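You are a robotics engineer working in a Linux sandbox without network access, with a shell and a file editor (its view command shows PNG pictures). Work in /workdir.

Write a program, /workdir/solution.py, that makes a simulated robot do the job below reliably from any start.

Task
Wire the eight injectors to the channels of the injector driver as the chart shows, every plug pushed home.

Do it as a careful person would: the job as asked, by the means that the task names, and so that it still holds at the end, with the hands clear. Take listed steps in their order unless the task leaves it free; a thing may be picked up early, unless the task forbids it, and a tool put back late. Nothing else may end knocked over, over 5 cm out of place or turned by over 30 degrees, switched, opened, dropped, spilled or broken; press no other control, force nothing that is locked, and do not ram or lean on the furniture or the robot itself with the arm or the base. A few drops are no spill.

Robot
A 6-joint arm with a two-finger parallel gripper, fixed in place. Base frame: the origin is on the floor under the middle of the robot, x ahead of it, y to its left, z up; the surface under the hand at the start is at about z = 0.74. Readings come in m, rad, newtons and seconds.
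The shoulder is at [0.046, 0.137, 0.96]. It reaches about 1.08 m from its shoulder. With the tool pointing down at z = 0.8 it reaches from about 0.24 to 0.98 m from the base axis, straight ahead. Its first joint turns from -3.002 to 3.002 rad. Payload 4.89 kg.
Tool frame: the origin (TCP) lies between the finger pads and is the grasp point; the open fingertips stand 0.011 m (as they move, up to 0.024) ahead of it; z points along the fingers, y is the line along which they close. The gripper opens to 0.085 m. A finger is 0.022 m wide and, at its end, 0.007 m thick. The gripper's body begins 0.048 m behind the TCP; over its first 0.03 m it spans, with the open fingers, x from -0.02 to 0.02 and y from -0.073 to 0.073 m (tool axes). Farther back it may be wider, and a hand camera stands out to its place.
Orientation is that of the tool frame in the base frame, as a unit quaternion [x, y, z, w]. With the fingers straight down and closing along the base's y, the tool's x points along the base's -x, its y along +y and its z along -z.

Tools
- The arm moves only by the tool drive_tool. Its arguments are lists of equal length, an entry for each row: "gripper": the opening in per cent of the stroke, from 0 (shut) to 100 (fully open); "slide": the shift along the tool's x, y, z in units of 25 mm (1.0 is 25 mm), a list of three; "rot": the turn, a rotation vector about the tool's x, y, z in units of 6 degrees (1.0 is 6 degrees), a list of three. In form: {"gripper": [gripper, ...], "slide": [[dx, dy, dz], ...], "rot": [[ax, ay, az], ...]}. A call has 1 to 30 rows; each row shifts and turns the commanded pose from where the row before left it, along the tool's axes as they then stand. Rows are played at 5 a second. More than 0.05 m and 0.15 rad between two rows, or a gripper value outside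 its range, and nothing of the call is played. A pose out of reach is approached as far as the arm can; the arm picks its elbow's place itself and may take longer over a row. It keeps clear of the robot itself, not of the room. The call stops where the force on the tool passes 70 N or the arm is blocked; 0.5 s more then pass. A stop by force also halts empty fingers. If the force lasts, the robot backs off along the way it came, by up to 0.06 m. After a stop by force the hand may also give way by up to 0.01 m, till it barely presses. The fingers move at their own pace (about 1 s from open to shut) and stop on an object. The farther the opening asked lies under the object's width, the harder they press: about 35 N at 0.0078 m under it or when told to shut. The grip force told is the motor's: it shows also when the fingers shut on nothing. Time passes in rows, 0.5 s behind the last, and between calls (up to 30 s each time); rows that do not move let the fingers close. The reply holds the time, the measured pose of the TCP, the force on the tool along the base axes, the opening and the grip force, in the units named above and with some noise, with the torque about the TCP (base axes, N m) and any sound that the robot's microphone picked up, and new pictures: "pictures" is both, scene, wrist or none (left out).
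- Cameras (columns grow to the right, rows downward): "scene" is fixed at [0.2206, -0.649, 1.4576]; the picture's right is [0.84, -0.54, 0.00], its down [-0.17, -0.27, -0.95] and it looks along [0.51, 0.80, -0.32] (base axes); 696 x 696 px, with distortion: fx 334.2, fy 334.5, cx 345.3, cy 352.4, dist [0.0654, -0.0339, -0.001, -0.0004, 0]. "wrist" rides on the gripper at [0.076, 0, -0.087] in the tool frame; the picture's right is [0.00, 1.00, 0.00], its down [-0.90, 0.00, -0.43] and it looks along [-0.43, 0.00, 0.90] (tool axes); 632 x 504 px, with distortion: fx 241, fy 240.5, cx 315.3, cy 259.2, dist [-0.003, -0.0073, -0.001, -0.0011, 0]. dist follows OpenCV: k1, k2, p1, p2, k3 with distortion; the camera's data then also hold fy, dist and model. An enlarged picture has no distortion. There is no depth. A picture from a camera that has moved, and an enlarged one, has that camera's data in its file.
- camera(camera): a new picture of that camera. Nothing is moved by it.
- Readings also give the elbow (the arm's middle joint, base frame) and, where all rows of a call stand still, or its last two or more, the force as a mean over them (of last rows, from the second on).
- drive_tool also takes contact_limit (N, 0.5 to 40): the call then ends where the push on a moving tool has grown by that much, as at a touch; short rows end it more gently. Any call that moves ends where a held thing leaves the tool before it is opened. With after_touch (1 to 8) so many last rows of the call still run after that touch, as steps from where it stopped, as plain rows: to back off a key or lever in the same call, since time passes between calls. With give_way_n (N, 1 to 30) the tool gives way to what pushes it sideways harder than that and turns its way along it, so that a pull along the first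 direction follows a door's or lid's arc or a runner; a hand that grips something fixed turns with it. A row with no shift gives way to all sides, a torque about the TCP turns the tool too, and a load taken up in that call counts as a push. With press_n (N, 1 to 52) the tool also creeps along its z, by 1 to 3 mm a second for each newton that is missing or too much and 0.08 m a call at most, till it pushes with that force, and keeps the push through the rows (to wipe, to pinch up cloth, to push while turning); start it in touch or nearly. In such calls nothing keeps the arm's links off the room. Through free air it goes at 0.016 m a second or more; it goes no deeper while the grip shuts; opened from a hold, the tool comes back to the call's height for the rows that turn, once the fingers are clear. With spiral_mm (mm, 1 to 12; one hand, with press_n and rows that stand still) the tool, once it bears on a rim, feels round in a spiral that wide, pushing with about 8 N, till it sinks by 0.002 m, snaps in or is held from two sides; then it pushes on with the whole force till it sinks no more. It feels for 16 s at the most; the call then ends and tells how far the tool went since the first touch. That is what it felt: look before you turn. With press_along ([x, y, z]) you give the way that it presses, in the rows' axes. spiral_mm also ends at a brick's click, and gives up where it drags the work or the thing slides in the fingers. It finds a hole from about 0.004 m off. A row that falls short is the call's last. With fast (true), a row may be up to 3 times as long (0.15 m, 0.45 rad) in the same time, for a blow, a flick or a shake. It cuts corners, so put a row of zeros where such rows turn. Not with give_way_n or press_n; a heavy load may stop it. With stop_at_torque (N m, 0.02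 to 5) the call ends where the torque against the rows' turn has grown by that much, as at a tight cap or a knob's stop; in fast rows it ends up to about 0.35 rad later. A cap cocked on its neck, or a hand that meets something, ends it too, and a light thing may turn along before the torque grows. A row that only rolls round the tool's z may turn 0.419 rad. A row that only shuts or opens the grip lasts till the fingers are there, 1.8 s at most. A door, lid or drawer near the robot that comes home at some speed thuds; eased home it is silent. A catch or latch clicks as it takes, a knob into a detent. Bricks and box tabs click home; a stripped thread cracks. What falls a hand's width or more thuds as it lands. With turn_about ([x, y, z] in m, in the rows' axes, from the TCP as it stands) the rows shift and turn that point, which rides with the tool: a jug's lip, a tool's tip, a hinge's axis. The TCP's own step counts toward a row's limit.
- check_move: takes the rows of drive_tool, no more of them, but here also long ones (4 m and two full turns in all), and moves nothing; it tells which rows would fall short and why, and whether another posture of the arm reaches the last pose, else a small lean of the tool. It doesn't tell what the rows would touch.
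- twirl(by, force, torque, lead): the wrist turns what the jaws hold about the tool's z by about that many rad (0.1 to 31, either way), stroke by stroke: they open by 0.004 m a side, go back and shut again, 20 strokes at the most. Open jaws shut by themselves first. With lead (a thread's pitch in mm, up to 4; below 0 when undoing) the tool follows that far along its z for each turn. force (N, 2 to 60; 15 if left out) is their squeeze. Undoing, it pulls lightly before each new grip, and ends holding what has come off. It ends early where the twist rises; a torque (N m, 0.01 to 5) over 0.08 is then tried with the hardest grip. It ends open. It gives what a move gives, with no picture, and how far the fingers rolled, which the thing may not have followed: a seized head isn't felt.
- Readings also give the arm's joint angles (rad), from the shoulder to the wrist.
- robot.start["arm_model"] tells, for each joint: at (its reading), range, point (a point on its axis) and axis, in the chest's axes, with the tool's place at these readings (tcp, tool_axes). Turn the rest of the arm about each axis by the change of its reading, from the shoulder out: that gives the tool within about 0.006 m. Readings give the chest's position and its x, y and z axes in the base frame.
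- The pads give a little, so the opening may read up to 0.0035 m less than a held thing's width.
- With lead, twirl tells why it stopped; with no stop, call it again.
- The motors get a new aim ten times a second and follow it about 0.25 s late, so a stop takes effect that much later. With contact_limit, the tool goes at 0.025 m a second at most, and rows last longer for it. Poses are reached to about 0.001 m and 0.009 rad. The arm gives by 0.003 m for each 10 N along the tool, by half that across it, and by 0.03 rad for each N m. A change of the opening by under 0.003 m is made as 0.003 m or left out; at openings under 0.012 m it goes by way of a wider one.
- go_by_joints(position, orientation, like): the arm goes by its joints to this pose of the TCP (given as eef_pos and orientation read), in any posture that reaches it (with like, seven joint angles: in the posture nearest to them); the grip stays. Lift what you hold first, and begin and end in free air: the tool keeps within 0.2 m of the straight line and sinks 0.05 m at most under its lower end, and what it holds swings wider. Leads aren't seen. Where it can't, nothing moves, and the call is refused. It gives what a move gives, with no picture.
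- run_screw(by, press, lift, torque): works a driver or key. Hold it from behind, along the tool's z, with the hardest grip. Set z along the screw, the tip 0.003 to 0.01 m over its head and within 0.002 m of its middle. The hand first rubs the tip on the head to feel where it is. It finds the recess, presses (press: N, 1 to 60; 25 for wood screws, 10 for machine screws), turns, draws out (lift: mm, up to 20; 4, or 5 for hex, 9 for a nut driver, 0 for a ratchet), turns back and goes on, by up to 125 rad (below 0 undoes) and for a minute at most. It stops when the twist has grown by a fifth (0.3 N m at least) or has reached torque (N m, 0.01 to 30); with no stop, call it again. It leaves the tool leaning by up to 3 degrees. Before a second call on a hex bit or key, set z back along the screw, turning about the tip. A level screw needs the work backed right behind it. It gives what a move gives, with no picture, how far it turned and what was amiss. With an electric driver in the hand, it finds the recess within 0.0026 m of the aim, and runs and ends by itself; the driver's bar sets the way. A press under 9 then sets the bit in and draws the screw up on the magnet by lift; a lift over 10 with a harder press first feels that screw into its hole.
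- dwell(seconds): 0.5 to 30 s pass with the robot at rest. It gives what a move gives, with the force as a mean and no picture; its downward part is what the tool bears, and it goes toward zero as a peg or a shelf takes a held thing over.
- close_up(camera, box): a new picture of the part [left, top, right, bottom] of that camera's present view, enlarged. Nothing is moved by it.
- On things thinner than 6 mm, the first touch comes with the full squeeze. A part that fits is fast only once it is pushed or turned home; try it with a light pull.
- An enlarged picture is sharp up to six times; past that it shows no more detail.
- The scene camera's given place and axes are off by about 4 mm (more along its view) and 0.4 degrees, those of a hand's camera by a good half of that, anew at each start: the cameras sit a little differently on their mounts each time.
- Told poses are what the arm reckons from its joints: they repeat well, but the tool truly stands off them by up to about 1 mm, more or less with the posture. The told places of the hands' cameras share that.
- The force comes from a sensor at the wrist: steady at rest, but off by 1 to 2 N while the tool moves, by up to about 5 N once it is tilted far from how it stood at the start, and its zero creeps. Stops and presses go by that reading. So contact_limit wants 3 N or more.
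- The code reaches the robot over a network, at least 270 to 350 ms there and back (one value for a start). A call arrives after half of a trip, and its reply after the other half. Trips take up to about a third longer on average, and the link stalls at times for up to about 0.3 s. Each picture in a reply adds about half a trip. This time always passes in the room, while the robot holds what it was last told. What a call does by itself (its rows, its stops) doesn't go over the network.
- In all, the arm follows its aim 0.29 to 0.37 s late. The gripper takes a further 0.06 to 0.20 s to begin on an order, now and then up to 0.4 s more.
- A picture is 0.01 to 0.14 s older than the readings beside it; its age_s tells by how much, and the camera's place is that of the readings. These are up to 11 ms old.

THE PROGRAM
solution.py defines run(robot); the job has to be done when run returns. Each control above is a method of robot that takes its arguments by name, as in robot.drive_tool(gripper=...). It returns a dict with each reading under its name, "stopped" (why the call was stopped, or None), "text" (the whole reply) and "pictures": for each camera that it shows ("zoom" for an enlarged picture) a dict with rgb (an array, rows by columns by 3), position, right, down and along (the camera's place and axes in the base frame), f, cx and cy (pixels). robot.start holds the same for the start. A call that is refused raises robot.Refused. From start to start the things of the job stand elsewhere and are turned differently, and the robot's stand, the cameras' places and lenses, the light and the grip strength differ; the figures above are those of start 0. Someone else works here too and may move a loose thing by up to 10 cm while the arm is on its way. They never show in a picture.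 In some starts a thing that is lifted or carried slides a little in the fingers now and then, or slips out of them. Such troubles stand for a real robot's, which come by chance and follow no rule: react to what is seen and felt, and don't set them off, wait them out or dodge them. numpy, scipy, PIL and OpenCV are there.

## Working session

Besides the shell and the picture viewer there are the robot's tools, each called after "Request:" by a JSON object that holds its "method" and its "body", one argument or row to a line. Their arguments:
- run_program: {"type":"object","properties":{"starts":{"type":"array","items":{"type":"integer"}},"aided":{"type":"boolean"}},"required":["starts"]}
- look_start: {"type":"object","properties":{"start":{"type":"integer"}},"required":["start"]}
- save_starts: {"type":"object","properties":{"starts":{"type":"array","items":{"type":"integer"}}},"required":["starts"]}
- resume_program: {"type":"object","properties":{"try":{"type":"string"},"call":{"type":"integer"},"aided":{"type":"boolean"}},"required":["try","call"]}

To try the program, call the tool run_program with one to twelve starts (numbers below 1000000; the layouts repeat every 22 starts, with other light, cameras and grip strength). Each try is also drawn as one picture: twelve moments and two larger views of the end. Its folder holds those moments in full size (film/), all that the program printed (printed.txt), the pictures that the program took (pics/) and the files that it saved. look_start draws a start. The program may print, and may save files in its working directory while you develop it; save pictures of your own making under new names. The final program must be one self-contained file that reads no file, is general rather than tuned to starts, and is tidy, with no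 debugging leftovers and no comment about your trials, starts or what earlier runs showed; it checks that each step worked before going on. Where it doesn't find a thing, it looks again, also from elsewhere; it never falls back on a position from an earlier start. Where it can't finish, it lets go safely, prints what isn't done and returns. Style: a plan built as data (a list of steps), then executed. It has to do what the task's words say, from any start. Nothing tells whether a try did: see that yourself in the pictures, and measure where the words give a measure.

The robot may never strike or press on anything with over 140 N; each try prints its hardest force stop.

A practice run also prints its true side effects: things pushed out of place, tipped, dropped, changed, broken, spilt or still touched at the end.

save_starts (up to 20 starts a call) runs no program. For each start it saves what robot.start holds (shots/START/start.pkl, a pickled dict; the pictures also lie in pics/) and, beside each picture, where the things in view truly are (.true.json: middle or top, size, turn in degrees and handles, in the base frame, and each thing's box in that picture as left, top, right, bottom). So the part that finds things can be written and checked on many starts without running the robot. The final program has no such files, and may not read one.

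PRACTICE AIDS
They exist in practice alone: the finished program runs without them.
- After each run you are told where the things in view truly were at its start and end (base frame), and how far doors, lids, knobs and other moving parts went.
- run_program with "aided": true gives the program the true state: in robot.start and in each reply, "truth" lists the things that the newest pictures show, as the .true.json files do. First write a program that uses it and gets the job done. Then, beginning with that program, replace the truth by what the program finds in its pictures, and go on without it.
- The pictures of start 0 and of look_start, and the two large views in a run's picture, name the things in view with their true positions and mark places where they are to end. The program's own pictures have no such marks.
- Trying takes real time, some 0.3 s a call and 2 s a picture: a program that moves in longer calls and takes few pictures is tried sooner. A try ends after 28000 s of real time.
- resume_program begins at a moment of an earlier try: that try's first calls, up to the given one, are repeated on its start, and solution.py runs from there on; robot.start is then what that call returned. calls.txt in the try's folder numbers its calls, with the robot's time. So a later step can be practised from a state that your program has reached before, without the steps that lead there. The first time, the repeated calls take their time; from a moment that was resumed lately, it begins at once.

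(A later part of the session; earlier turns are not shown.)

```bash
cd /workdir; python3 -c "
from PIL import Image
ims=[Image.open(f'shots/{i}/pics/000_scene.png') for i in range(12,22)]
for b in range(2):
    W=Image.new('RGB',(696*3,696*2))
    for k in range(6):
        if b*6+k<10: W.paste(ims[b*6+k],((k%3)*696,(k//3)*696))
    W.save(f'pics/s{b+2}.png')
import pickle, json, numpy as np
np.set_printoptions(precision=3,suppress=True,linewidth=200)
names=set()
for i in range(22):
    d=pickle.load(open(f'shots/{i}/start.pkl','rb'))
    w=d['pictures']['wrist']; s=d['pictures']['scene']
    from scipy.spatial.transform import Rotation as R
    Rt=R.from_quat(d['orientation']).as_matrix()
    print(i,d['eef_pos'],d['orientation'],d['chest position'],'cam',Rt.T@(w['position']-d['eef_pos']),Rt.T@w['along'],w['f'],'| scene',s['position'],s['f'])
    for c in ('scene','wrist'):
        t=json.load(open(f'shots/{i}/pics/000_{c}.true.json'))
        names|={x['name'] for x in t['things']}
print(names)
"
```

```text
0 [0.6115, 0.189, 1.0644] [0.0, 1.0, 0.0, 0.001] [0.0, 0.0, 0.96] cam [ 0.076 -0.001 -0.087] [-0.43  -0.     0.903] 241.0 | scene [ 0.221 -0.649  1.458] 334.2
1 [0.4546, 0.323, 1.0896] [-0.001, 1.0, 0.0, 0.0] [0.0001, 0.0001, 0.9601] cam [ 0.076 -0.001 -0.086] [-0.43   0.     0.903] 241.0 | scene [ 0.051 -0.499  1.458] 336.0
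2 [0.49, 0.3446, 1.0296] [-0.001, 1.0, -0.003, 0.003] [-0.0001, 0.0, 0.9599] cam [ 0.076 -0.001 -0.087] [-0.428  0.001  0.904] 241.0 | scene [ 0.051 -0.649  1.457] 328.9
3 [0.5528, 0.091, 1.0291] [0.0, 1.0, -0.001, 0.001] [0.0, 0.0001, 0.96] cam [ 0.076 -0.001 -0.087] [-0.429 -0.     0.904] 241.0 | scene [ 0.051 -0.499  1.297] 322.0
4 [0.5665, -0.084, 1.1055] [0.0, 1.0, 0.0, 0.0] [0.0001, -0.0, 0.96] cam [ 0.076 -0.001 -0.087] [-0.43   0.001  0.903] 241.0 | scene [ 0.4   -0.499  1.457] 329.3
5 [0.137, 0.4907, 1.0547] [0.0, 1.0, 0.0, 0.0] [0.0, 0.0001, 0.9599] cam [ 0.076 -0.001 -0.087] [-0.43   0.001  0.903] 241.0 | scene [ 0.22  -0.499  1.457] 324.1
6 [0.5168, 0.2172, 1.0131] [0.0, 1.0, 0.0, 0.0] [-0.0001, -0.0001, 0.9601] cam [ 0.076 -0.001 -0.086] [-0.43  -0.     0.903] 241.0 | scene [ 0.221 -0.499  1.457] 325.7
7 [0.4374, 0.4466, 1.0688] [0.0, 1.0, 0.0, 0.0] [0.0001, 0.0, 0.96] cam [ 0.076 -0.001 -0.086] [-0.431  0.     0.902] 241.0 | scene [ 0.4   -0.499  1.457] 324.3
8 [0.5598, -0.0253, 1.037] [0.0, 1.0, 0.0, 0.0] [-0.0001, 0.0, 0.96] cam [ 0.076 -0.001 -0.086] [-0.429 -0.     0.903] 241.0 | scene [ 0.051 -0.649  1.298] 361.7
9 [0.1854, 0.4054, 1.063] [0.0, 1.0, 0.0, 0.0] [0.0, -0.0, 0.9599] cam [ 0.076 -0.001 -0.087] [-0.431  0.     0.902] 241.0 | scene [ 0.051 -0.499  1.297] 335.7
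10 [0.6211, -0.0558, 1.0251] [0.0, 1.0, 0.0, 0.0] [0.0001, 0.0001, 0.96] cam [ 0.076 -0.001 -0.087] [-0.432  0.002  0.902] 241.0 | scene [ 0.221 -0.5    1.457] 324.4
11 [0.4787, -0.0607, 1.0036] [0.0, 1.0, 0.0, 0.0] [0.0001, -0.0001, 0.96] cam [ 0.076 -0.001 -0.086] [-0.429 -0.001  0.903] 241.0 | scene [0.4   0.5   1.297] 324.4
12 [0.3397, 0.2706, 1.0401] [0.0, 1.0, 0.0, -0.001] [0.0, 0.0001, 0.9601] cam [ 0.076 -0.001 -0.086] [-0.43   0.     0.903] 241.0 | scene [ 0.051 -0.499  1.458] 346.9
13 [0.539, 0.0294, 1.0779] [0.0, 1.0, 0.0, 0.001] [0.0001, 0.0, 0.9601] cam [ 0.076 -0.001 -0.087] [-0.43   0.001  0.903] 241.0 | scene [ 0.051 -0.499  1.298] 324.7
14 [0.5423, 0.1411, 1.0242] [0.0, 1.0, 0.001, 0.0] [-0.0001, 0.0, 0.9601] cam [ 0.076 -0.001 -0.086] [-0.43   0.001  0.903] 241.0 | scene [ 0.4   -0.499  1.458] 322.5
15 [0.2057, 0.4196, 1.0677] [0.0, 1.0, 0.0, 0.0] [0.0001, 0.0001, 0.96] cam [ 0.076 -0.001 -0.086] [-0.429 -0.001  0.903] 241.0 | scene [0.4   0.65  1.457] 324.7
16 [0.5631, 0.1756, 1.0505] [0.0, 1.0, 0.0, 0.001] [-0.0, -0.0002, 0.96] cam [ 0.076 -0.001 -0.086] [-0.43  -0.     0.903] 241.0 | scene [ 0.051 -0.499  1.297] 327.4
17 [0.5307, 0.1805, 1.0943] [0.0, 1.0, 0.0, 0.0] [-0.0001, -0.0, 0.9599] cam [ 0.076 -0.001 -0.086] [-0.431  0.002  0.902] 241.0 | scene [ 0.22  -0.649  1.457] 327.6
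18 [0.232, 0.3648, 1.1076] [0.0, 1.0, 0.0, 0.0] [0.0001, 0.0, 0.9601] cam [ 0.076 -0.001 -0.086] [-0.429  0.002  0.903] 241.0 | scene [ 0.051 -0.499  1.457] 322.0
19 [0.2016, 0.4771, 1.1099] [-0.001, 1.0, 0.0, 0.001] [0.0001, -0.0001, 0.9599] cam [ 0.076 -0.001 -0.086] [-0.43   0.001  0.903] 241.0 | scene [ 0.22  -0.649  1.458] 324.5
20 [0.4804, 0.3728, 1.0372] [0.0, 1.0, 0.0, 0.0] [-0.0001, 0.0002, 0.9602] cam [ 0.076 -0.001 -0.086] [-0.431 -0.     0.902] 241.0 | scene [ 0.051 -0.649  1.298] 323.6
21 [0.3168, 0.4957, 1.0138] [0.0, 1.0, 0.0, 0.0] [-0.0, 0.0, 0.9601] cam [ 0.076 -0.001 -0.086] [-0.432  0.001  0.902] 241.0 | scene [ 0.221 -0.499  1.298] 323.2
{'yellow injector lead', 'orange injector lead', 'green pin plug', 'blue injector lead', 'white flat plug', 'green injector lead', 'white injector lead', 'yellow pin plug', 'white pin plug', 'yellow flat plug', 'red pin plug', 'red flat plug', 'green flat plug', 'blue pin plug', 'blue flat plug', 'red injector lead'}
```

View /workdir/pics/s2.png

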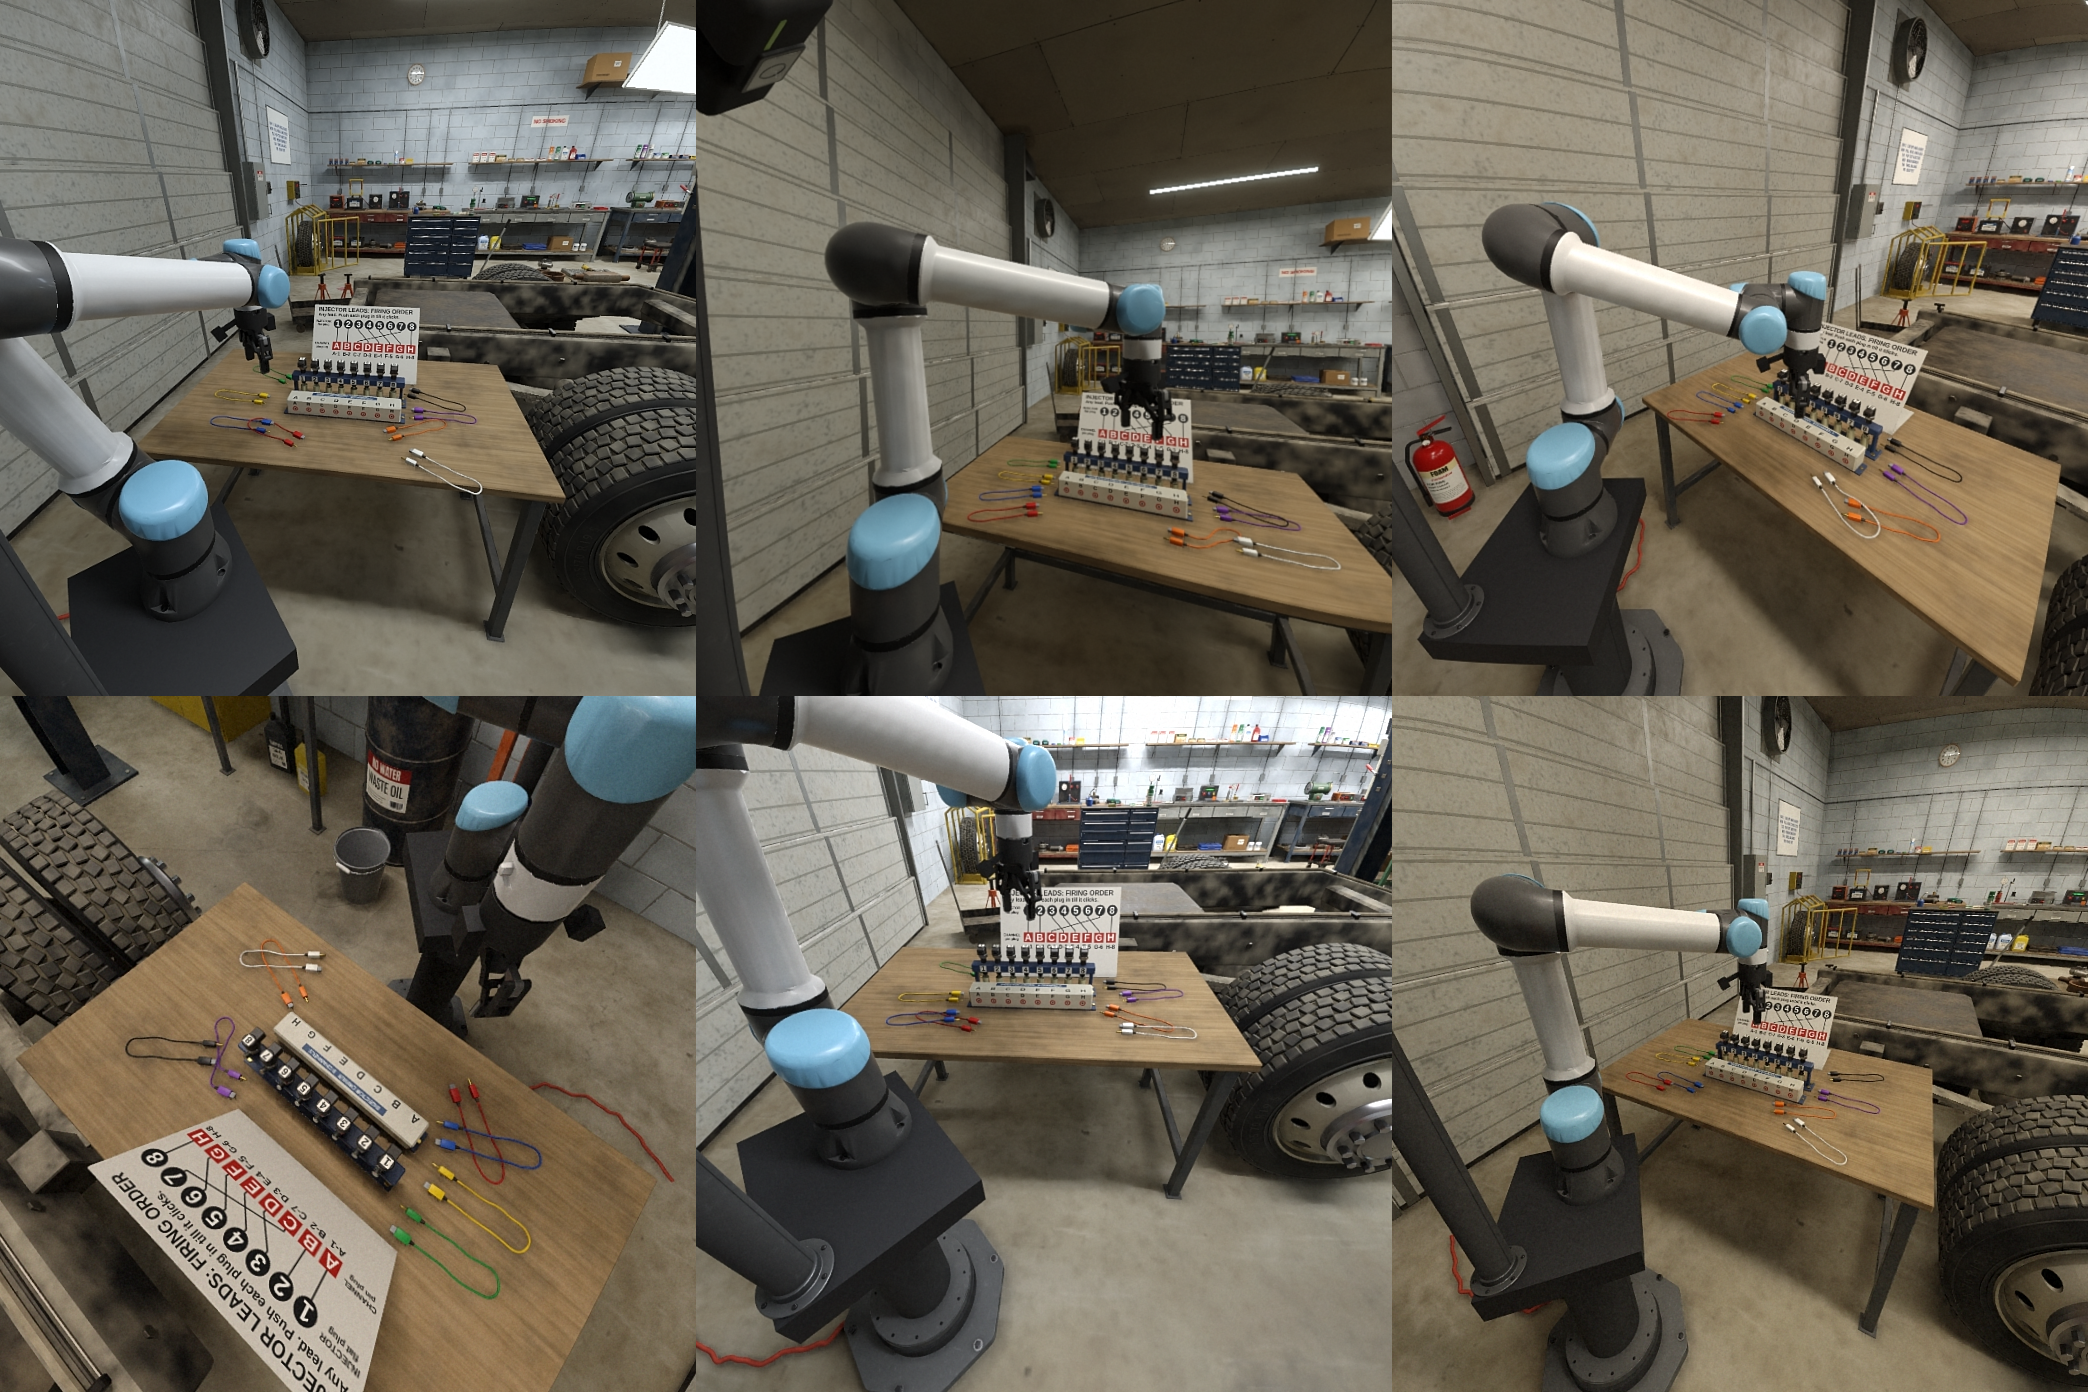

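View /workdir/pics/s3.png

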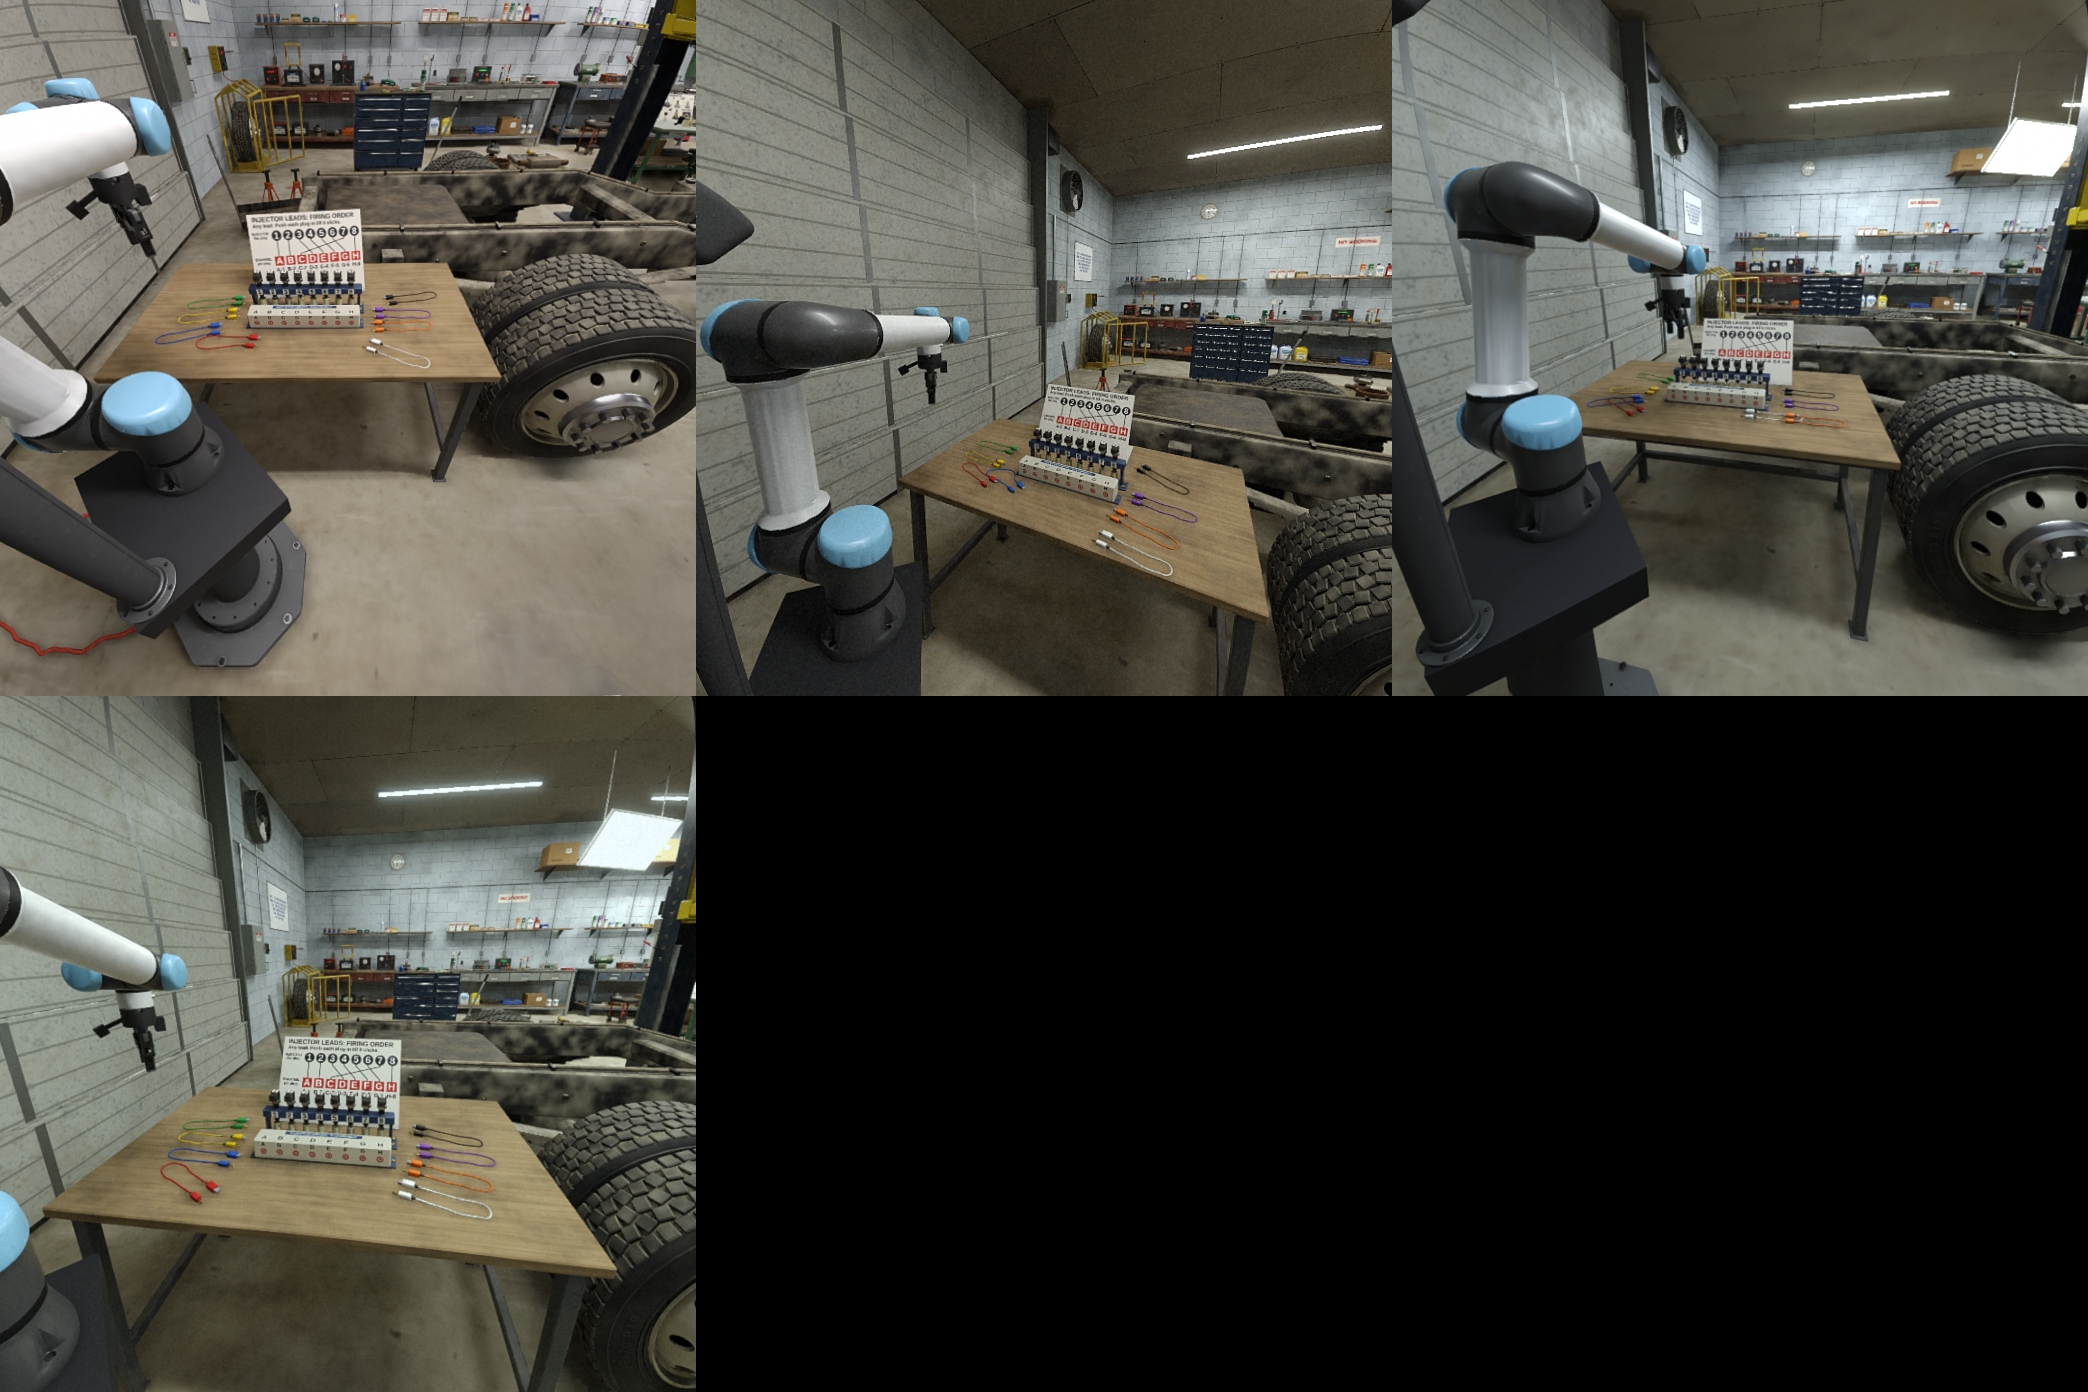

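```bash
mkdir -p /workdir/dev && cd /workdir && cat > dev/base0.py <<'EOF'
import numpy as np, cv2, pickle
from scipy.spatial.transform import Rotation as Rot
np.set_printoptions(precision=4, suppress=True, linewidth=200)

def unit(v):
    v = np.asarray(v, float); return v / np.linalg.norm(v)

def project(pic, P):
    P = np.atleast_2d(P) - pic['position']
    z = P @ pic['along']; x = P @ pic['right'] / z; y = P @ pic['down'] / z
    if pic.get('dist') is not None:
        k1, k2, p1, p2, k3 = pic['dist']; r2 = x*x + y*y
        g = 1 + r2*(k1 + r2*(k2 + r2*k3))
        x, y = x*g + 2*p1*x*y + p2*(r2 + 2*x*x), y*g + p1*(r2 + 2*y*y) + 2*p2*x*y
    return np.stack([pic['cx'] + pic['f']*x, pic['cy'] + pic.get('fy', pic['f'])*y], -1)

def rays(pic, uv):
    uv = np.atleast_2d(np.asarray(uv, float))
    K = np.array([[pic['f'], 0, pic['cx']], [0, pic.get('fy', pic['f']), pic['cy']], [0, 0, 1]])
    d = pic.get('dist'); d = np.zeros(5) if d is None else np.asarray(d, float)
    xy = cv2.undistortPoints(uv[:, None], K, d)[:, 0]
    return xy[:, :1]*pic['right'] + xy[:, 1:]*pic['down'] + pic['along']

def on_plane(pic, uv, p0, n=(0, 0, 1)):
    d = rays(pic, uv); n = np.asarray(n, float)
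    t = ((np.asarray(p0) - pic['position']) @ n) / (d @ n)
    return pic['position'] + d*t[:, None]

def triang(obs):
    A = np.zeros((3, 3)); b = np.zeros(3)
    for pic, uv in obs:
        d = unit(rays(pic, uv)[0]); M = np.eye(3) - np.outer(d, d)
        A += M; b += M @ pic['position']
    P = np.linalg.solve(A, b)
    return P, [float(np.linalg.norm(project(p, P)[0] - uv)) for p, uv in obs]

def tool_R(heading, pitch=0.0):
    """fingers down, camera behind; heading = way the camera faces; pitch leans the fingers forward"""
    h = np.array([np.cos(heading), np.sin(heading), 0]); up = np.array([0, 0, 1.])
    z = -up*np.cos(pitch) + h*np.sin(pitch); y = np.cross(up, h)
    return np.stack([np.cross(y, z), y, z], 1)

class Arm:
    def __init__(s, robot):
        s.r = robot; s.last = robot.start; s.grip = 100.
        s.sync()
    def sync(s):
        s.p = np.array(s.last['eef_pos']); s.R = Rot.from_quat(s.last['orientation']).as_matrix()
    def rows(s, p, R, step=0.04, turn=0.13):
        rv = Rot.from_matrix(s.R.T @ R).as_rotvec()
        n = max(1, int(np.ceil(max(np.linalg.norm(p - s.p)/step, np.linalg.norm(rv)/turn))))
        out = []; Rc = s.R
        for i in range(n):
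            out.append(((Rc.T @ (p - s.p)/n/0.025).tolist(), (rv/n/np.radians(6)).tolist()))
            Rc = Rc @ Rot.from_rotvec(rv/n).as_matrix()
        return out
    def move(s, p, R=None, grip=None, step=0.04, turn=0.13, hold=0, **kw):
        p = np.asarray(p, float); R = s.R if R is None else R
        if grip is not None: s.grip = grip
        rows = s.rows(p, R, step, turn) + [([0, 0, 0], [0, 0, 0])]*hold
        while rows:
            c, rows = rows[:30], rows[30:]
            k = dict(kw)
            if rows: k.pop('pictures', None)
            s.last = s.r.drive_tool(gripper=[s.grip]*len(c), slide=[a for a, b in c], rot=[b for a, b in c], **k)
            if s.last['stopped']: print('STOP', s.last['stopped']); break
        s.p, s.R = p, R
        if s.last['stopped']: s.sync()
        return s.last
    def err(s):
        R = Rot.from_quat(s.last['orientation']).as_matrix()
        return (np.array(s.last['eef_pos']) - s.p)*1000, np.degrees(Rot.from_matrix(R @ s.R.T).as_rotvec())
EOF
python3 - <<'EOF'
import sys; sys.path.insert(0,'/workdir/dev')
from base0 import *
d=pickle.load(open('/workdir/shots/0/start.pkl','rb')); w=d['pictures']['wrist']; s=d['pictures']['scene']
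print(triang([(w,(562,123)),(s,(246,419))]))
print(triang([(w,(345,297)),(s,(346,429))]))
print(on_plane(w,[(562,123),(345,297),(580,157),(365,313)],(0,0,.79)))
EOF
```

```text
(array([0.5082, 0.4927, 0.8181]), [2.5318156810221097, 0.5858746268938885])
(array([0.7801, 0.2379, 0.8105]), [5.11968780595078, 2.4480662428831654])
[[0.5078 0.5164 0.79  ]
 [0.7837 0.2413 0.79  ]
 [0.5493 0.5608 0.79  ]
 [0.8197 0.2805 0.79  ]]
```

```bash
cd /workdir && cat > dev/explore1.py <<'EOF'
def run(robot):
    a = Arm(robot)
    hd = np.radians(45); h = np.array([np.cos(hd), np.sin(hd), 0]); l = np.array([-h[1], h[0], 0])
    c = np.array([0.645, 0.375, 0.74]); up = np.array([0, 0, 1.])
    shots = {}
    def go(name, back, left, z, pitch=0, yaw=0, zoom=()):
        r = a.move(c - h*back + l*left + up*z, tool_R(hd + np.radians(yaw), np.radians(pitch)), hold=2, pictures='wrist')
        print(name, a.err(), r['joint angles']); shots[name] = r['pictures']['wrist']
        for i, b in enumerate(zoom):
            z = robot.close_up(camera='wrist', box=b); shots[f'{name}z{i}'] = z['pictures']['zoom']
            print(z['text'], {k: (v if k != 'rgb' else v.shape) for k, v in z['pictures']['zoom'].items()})
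        return r
    r = go('high', 0.10, 0, 0.33)
    print(r['text']); print(r.keys())
    go('top', -0.06, 0, 0.28)
    go('front', 0.12, 0, 0.17, 25, zoom=[[216, 100, 416, 300]])
    go('front2', 0.08, 0.10, 0.15, 35, zoom=[[216, 100, 416, 300]])
    go('front3', 0.08, -0.10, 0.15, 35)
    go('low', 0.06, 0, 0.04, 20, zoom=[[216, 150, 416, 350]])
    go('mid', 0.06, 0, 0.2, 20)
    go('inj', -0.03, 0, 0.16, 20, zoom=[[216, 150, 416, 350]])
    go('chart', 0.0, 0, 0.28, 45)
    go('up', 0.1, 0.15, 0.28, 0)
    go('plugs', 0.13, 0.2, 0.08, 0, zoom=[[216, 50, 416, 250]])
    pickle.dump(shots, open('shots.pkl', 'wb'))
EOF
cat dev/base0.py dev/explore1.py > solution.py
```

```text
(no output)
```

Request:
{"method": "run_program", "body": {
  "starts": [0],
  "aided": true
}}

```text
start 0: the program ran to its end; ended at 30 s after 16 calls; force stops 0; side effects: none; picture: runs/003_start0/film.png
truly, at the start (base frame, m): red injector lead middle [0.367, 0.504, 0.743]; red pin plug middle [0.399, 0.395, 0.746], turned -153.0 degrees; red flat plug middle [0.435, 0.417, 0.746], turned -153.0 degrees; blue injector lead middle [0.358, 0.68, 0.743]; blue pin plug middle [0.396, 0.573, 0.746], turned -150.0 degrees; blue flat plug middle [0.431, 0.597, 0.747], turned -150.0 degrees; yellow injector lead middle [0.413, 0.672, 0.744]; yellow pin plug middle [0.494, 0.592, 0.746], turned -124.0 degrees; yellow flat plug middle [0.515, 0.629, 0.746], turned -124.0 degrees; green injector lead middle [0.469, 0.769, 0.743]; green pin plug middle [0.533, 0.675, 0.746], turned -135.0 degrees; green flat plug middle [0.561, 0.707, 0.746], turned -135.0 degrees; white injector lead middle [0.775, -0.03, 0.743]; white pin plug middle [0.718, 0.069, 0.746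], turned 19.0 degrees; white flat plug middle [0.759, 0.08, 0.746], turned 19.0 degrees; orange injector lead middle [0.809, 0.075, 0.743]
truly, at the end (base frame, m): red injector lead middle [0.367, 0.504, 0.743]; red pin plug middle [0.399, 0.395, 0.746], turned -153.0 degrees; red flat plug middle [0.435, 0.417, 0.746], turned -153.0 degrees; blue injector lead middle [0.358, 0.68, 0.743]; blue flat plug middle [0.431, 0.597, 0.747], turned -150.0 degrees; yellow injector lead middle [0.413, 0.672, 0.744]; yellow pin plug middle [0.494, 0.592, 0.746], turned -124.0 degrees; yellow flat plug middle [0.515, 0.629, 0.746], turned -124.0 degrees; green injector lead middle [0.469, 0.769, 0.743]; green pin plug middle [0.533, 0.675, 0.746], turned -135.0 degrees; green flat plug middle [0.561, 0.707, 0.746], turned -135.0 degrees; white injector lead middle [0.775, -0.03, 0.743]; white pin plug middle [0.718, 0.069, 0.746], turned 19.0 degrees; white flat plug middle [0.759, 0.08, 0.746], turned 19.0 degrees; orange injector lead middle [0.809, 0.075, 0.743]; orange pin plug middle [0.746, 0.17, 0.746], turned 23.0 degrees
552]
2.51 times; it has an f, cx and cy of its own {'position': array([0.4856, 0.2145, 0.9561]), 'right': array([-0.7065,  0.7077, -0.0001]), 'down': array([0.4496, 0.4491, 0.7721]), 'along': array([ 0.5464,  0.5454, -0.6356]), 'f': 604.3, 'cx': 313.4, 'cy': 401.4, 'age_s': 0.043, 'rgb': (504, 632, 3)}
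front2 (array([-0.6208,  0.3579,  0.8   ]), array([ 0.0931, -0.0686, -0.2538])) [0.387, 0.339, 0.0, 2.217, 3.133, 1.349, -0.328]
2.51 times; it has an f, cx and cy of its own {'position': array([0.4383, 0.3095, 0.9174]), 'right': array([-0.7048,  0.7094, -0.0014]), 'down': array([0.347 , 0.3463, 0.8716]), 'along': array([ 0.6188,  0.6138, -0.4903]), 'f': 604.3, 'cx': 313.4, 'cy': 401.4, 'age_s': 0.036, 'rgb': (504, 632, 3)}
front3 (array([ 0.0579, -0.3208,  0.2   ]), array([ 0.1336,  0.0291, -0.0661])) [0.03, 0.415, 0.0, 2.053, 2.939, 1.166, -0.654]
low (array([-0.3736, -0.0736,  0.2   ]), array([-0.0693,  0.0272,  0.0018])) [0.272, 0.597, 0.0, 1.993, 2.897, 1.403, -0.487]
2.51 times; it has an f, cx and cy of its own {'position': array([0.5313, 0.2603, 0.8353]), 'right': array([-0.7065,  0.7078, -0.0011]), 'down': array([0.4957, 0.4959, 0.713 ]), 'along': array([ 0.5052,  0.5032, -0.7011]), 'f': 604.6, 'cx': 313.7, 'cy': 274.9, 'age_s': 0.03, 'rgb': (504, 632, 3)}
mid (array([-0.2736,  0.0264,  0.    ]), array([-0.0693,  0.0272,  0.0018])) [0.272, 0.3, 0.0, 1.892, 2.499, 1.403, -0.487]
inj (array([-0.1132,  0.3868, -0.6   ]), array([-0.0693,  0.0272,  0.0018])) [0.344, 0.536, 0.0, 1.662, 2.513, 1.424, -0.419]
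2.51 times; it has an f, cx and cy of its own {'position': array([0.5952, 0.3241, 0.9548]), 'right': array([-0.7066,  0.7077, -0.0006]), 'down': array([0.4957, 0.4955, 0.7133]), 'along': array([ 0.5051,  0.5036, -0.7008]), 'f': 604.6, 'cx': 313.7, 'cy': 274.9, 'age_s': 0.046, 'rgb': (504, 632, 3)}
chart (array([-0.3, -0.3,  0.1]), array([-0.0176,  0.0299,  0.1956])) [0.243, 0.298, 0.0, 1.93, 2.936, 1.196, -0.407]
up (array([ 0.3767, -0.8553,  0.2   ]), array([ 0.0439, -0.1059, -0.0776])) [0.553, 0.208, 0.0, 1.658, 1.866, 1.571, -0.23]
plugs (array([-0.1548, -0.3975,  0.    ]), array([ 0.0439, -0.1059, -0.0776])) [0.634, 0.407, 0.0, 1.99, 2.398, 1.571, -0.15]
2.50 times; it has an f, cx and cy of its own {'position': array([0.3581, 0.3696, 0.9066]), 'right': array([-0.7052,  0.7091, -0.0014]), 'down': array([0.6389, 0.6363, 0.4325]), 'along': array([ 0.3076,  0.304 , -0.9016]), 'f': 601.5, 'cx': 313.3, 'cy': 527.1, 'age_s': 0.019, 'rgb': (504, 632, 3)}
```

```bash
cd /workdir; ls runs/003_start0 runs/003_start0/pics | head -60; head -40 runs/003_start0/printed.txt | cut -c1-400; cat runs/003_start0/calls.txt | cut -c1-200
cat > dev/mont.py <<'EOF'
import sys
from PIL import Image
def mont(files, out, cols=3, scale=1.0):
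    ims=[f if isinstance(f, Image.Image) else Image.fromarray(f) if not isinstance(f,str) else Image.open(f) for f in files]
    if scale!=1: ims=[i.resize((int(i.width*scale),int(i.height*scale)),Image.LANCZOS) for i in ims]
    w=max(i.width for i in ims); h=max(i.height for i in ims)
    cols=min(cols,len(ims))
    W=Image.new('RGB',(w*cols,h*((len(ims)+cols-1)//cols)))
    for k,i in enumerate(ims): W.paste(i,((k%cols)*w,(k//cols)*h))
    W.save(out)
if __name__=='__main__':
    mont(sys.argv[4:],sys.argv[1],int(sys.argv[2]),float(sys.argv[3]))
EOF
python3 - <<'EOF'
import sys,pickle; sys.path.insert(0,'/workdir/dev')
from mont import mont
s=pickle.load(open('/workdir/runs/003_start0/shots.pkl','rb'))
print(list(s))
mont([s[k]['rgb'] for k in ['high','top','front','frontz0','front2','front2z0']],'/workdir/pics/a.png')
mont([s[k]['rgb'] for k in ['low','lowz0','inj','injz0','plugs','plugsz0']],'/workdir/pics/b.png')
EOF
```

```text
runs/003_start0:
calls.txt
film
film.png
pics
printed.txt
shots.pkl
solution.py

runs/003_start0/pics:
000_scene.json
000_scene.png
000_wrist.json
000_wrist.png
001_wrist.json
001_wrist.png
002_wrist.json
002_wrist.png
004_wrist.json
004_wrist.png
005_zoom.json
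005_zoom.png
006_wrist.json
006_wrist.png
008_zoom.json
008_zoom.png
009_wrist.json
009_wrist.png
010_wrist.json
010_wrist.png
012_zoom.json
012_zoom.png
013_wrist.json
013_wrist.png
014_wrist.json
014_wrist.png
015_zoom.json
015_zoom.png
017_wrist.json
017_wrist.png
018_wrist.json
018_wrist.png
020_wrist.json
020_wrist.png
021_zoom.json
021_zoom.png
high (array([-0.1893,  0.0107, -0.1   ]), array([ 0.0439, -0.1059, -0.0776])) [0.307, 0.225, 0.0, 1.506, 1.733, 1.569, -0.476]
t: 2.6
eef_pos: [0.5741, 0.3043, 1.0699]
orientation: [-0.382, 0.924, 0.0, 0.001]
force: [0.2, 0.2, 0.2]
mean force: [0.07, 0.48, 0.39]
ft_torque: [-0.04, 0.01, 0.01]
width: 0.0853
grip_force: 0.1
joint angles: [0.307, 0.225, 0.0, 1.506, 1.733, 1.569, -0.476]
elbow: [0.1481, 0.0349, 1.374]
joints allow a turn about the tool's z of: [3.491, -2.443]
chest position: [0.0, 0.0, 0.96]
chest axes: [[1.0, 0.0, 0.0], [0.0, 1.0, 0.0], [0.0, 0.0, 1.0]]
dict_keys(['stopped', 'text', 't', 'eef_pos', 'orientation', 'force', 'mean force', 'ft_torque', 'width', 'grip_force', 'joint angles', 'elbow', "joints allow a turn about the tool's z of", 'chest position', 'chest axes', 'truth', 'pictures'])
top (array([ 0.0736, -0.3264, -0.1   ]), array([ 0.0439, -0.1059, -0.0776])) [0.407, 0.632, 0.0, 1.044, 1.677, 1.569, -0.375]
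front (array([-0.5472, -0.1472,  0.1   ]), array([0.1136, 0.0432, 0.0657])) [0.188, 0.222, 0.0, 2.149, 2.738, 1.33, -0.552]
2.51 times; it has an f, cx and cy of its own {'position': array([0.4856, 0.2145, 0.9561]), 'right': array([-0.7065,  0.7077, -0.0001]), 'down': array([0.4496, 0.4491, 0.7721]), 'along': array([ 0.5464,  0.5454, -0.6356]), 'f': 604.3, 'cx': 313.4, 'cy': 401.4, 'age_s': 0.043, 'rgb': (504, 632, 3)}
front2 (array([-0.6208,  0.3579,  0.8   ]), array([ 0.0931, -0.0686, -0.2538])) [0.387, 0.339, 0.0, 2.217, 3.133, 1.349, -0.328]
2.51 times; it has an f, cx and cy of its own {'position': array([0.4383, 0.3095, 0.9174]), 'right': array([-0.7048,  0.7094, -0.0014]), 'down': array([0.347 , 0.3463, 0.8716]), 'along': array([ 0.6188,  0.6138, -0.4903]), 'f': 604.3, 'cx': 313.4, 'cy': 401.4, 'age_s': 0.036, 'rgb': (504, 632, 3)}
front3 (array([ 0.0579, -0.3208,  0.2   ]), array([ 0.1336,  0.0291, -0.0661])) [0.03, 0.415, 0.0, 2.053, 2.939, 1.166, -0.654]
low (array([-0.3736, -0.0736,  0.2   ]), array([-0.0693,  0.0272,  0.0018])) [0.272, 0.597, 0.0, 1.993, 2.897, 1.403, -0.487]
2.51 times; it has an f, cx and cy of its own {'position': array([0.5313, 0.2603, 0.8353]), 'right': array([-0.7065,  0.7078, -0.0011]), 'down': array([0.4957, 0.4959, 0.713 ]), 'along': array([ 0.5052,  0.5032, -0.7011]), 'f': 604.6, 'cx': 313.7, 'cy': 274.9, 'age_s': 0.03, 'rgb': (504, 632, 3)}
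mid (array([-0.2736,  0.0264,  0.    ]), array([-0.0693,  0.0272,  0.0018])) [0.272, 0.3, 0.0, 1.892, 2.499, 1.403, -0.487]
inj (array([-0.1132,  0.3868, -0.6   ]), array([-0.0693,  0.0272,  0.0018])) [0.344, 0.536, 0.0, 1.662, 2.513, 1.424, -0.419]
2.51 times; it has an f, cx and cy of its own {'position': array([0.5952, 0.3241, 0.9548]), 'right': array([-0.7066,  0.7077, -0.0006]), 'down': array([0.4957, 0.4955, 0.7133]), 'along': array([ 0.5051,  0.5036, -0.7008]), 'f': 604.6, 'cx': 313.7, 'cy': 274.9, 'age_s': 0.046, 'rgb': (504, 632, 3)}
chart (array([-0.3, -0.3,  0.1]), array([-0.0176,  0.0299,  0.1956])) [0.243, 0.298, 0.0, 1.93, 2.936, 1.196, -0.407]
up (array([ 0.3767, -0.8553,  0.2   ]), array([ 0.0439, -0.1059, -0.0776])) [0.553, 0.208, 0.0, 1.658, 1.866, 1.571, -0.23]
plugs (array([-0.1548, -0.3975,  0.    ]), array([ 0.0439, -0.1059, -0.0776])) [0.634, 0.407, 0.0, 1.99, 2.398, 1.571, -0.15]
2.50 times; it has an f, cx and cy of its own {'position': array([0.3581, 0.3696, 0.9066]), 'right': array([-0.7052,  0.7091, -0.0014]), 'down': array([0.6389, 0.6363, 0.4325]), 'along': array([ 0.3076,  0.304 , -0.9016]), 'f': 601.5, 'cx': 313.3, 'cy': 527.1, 'age_s': 0.019, 'rgb': (504, 632, 3)}
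1 2.6 s drive_tool
2 5.2 s drive_tool
3 8.0 s drive_tool
4 8.4 s close_up
5 10.6 s drive_tool
6 11.1 s close_up
7 13.6 s drive_tool
8 15.9 s drive_tool
9 16.4 s close_up
10 18.8 s drive_tool
11 20.9 s drive_tool
12 21.4 s close_up
13 23.8 s drive_tool
14 26.7 s drive_tool
15 29.5 s drive_tool
16 30.0 s close_up
['high', 'top', 'front', 'frontz0', 'front2', 'front2z0', 'front3', 'low', 'lowz0', 'mid', 'inj', 'injz0', 'chart', 'up', 'plugs', 'plugsz0']
```

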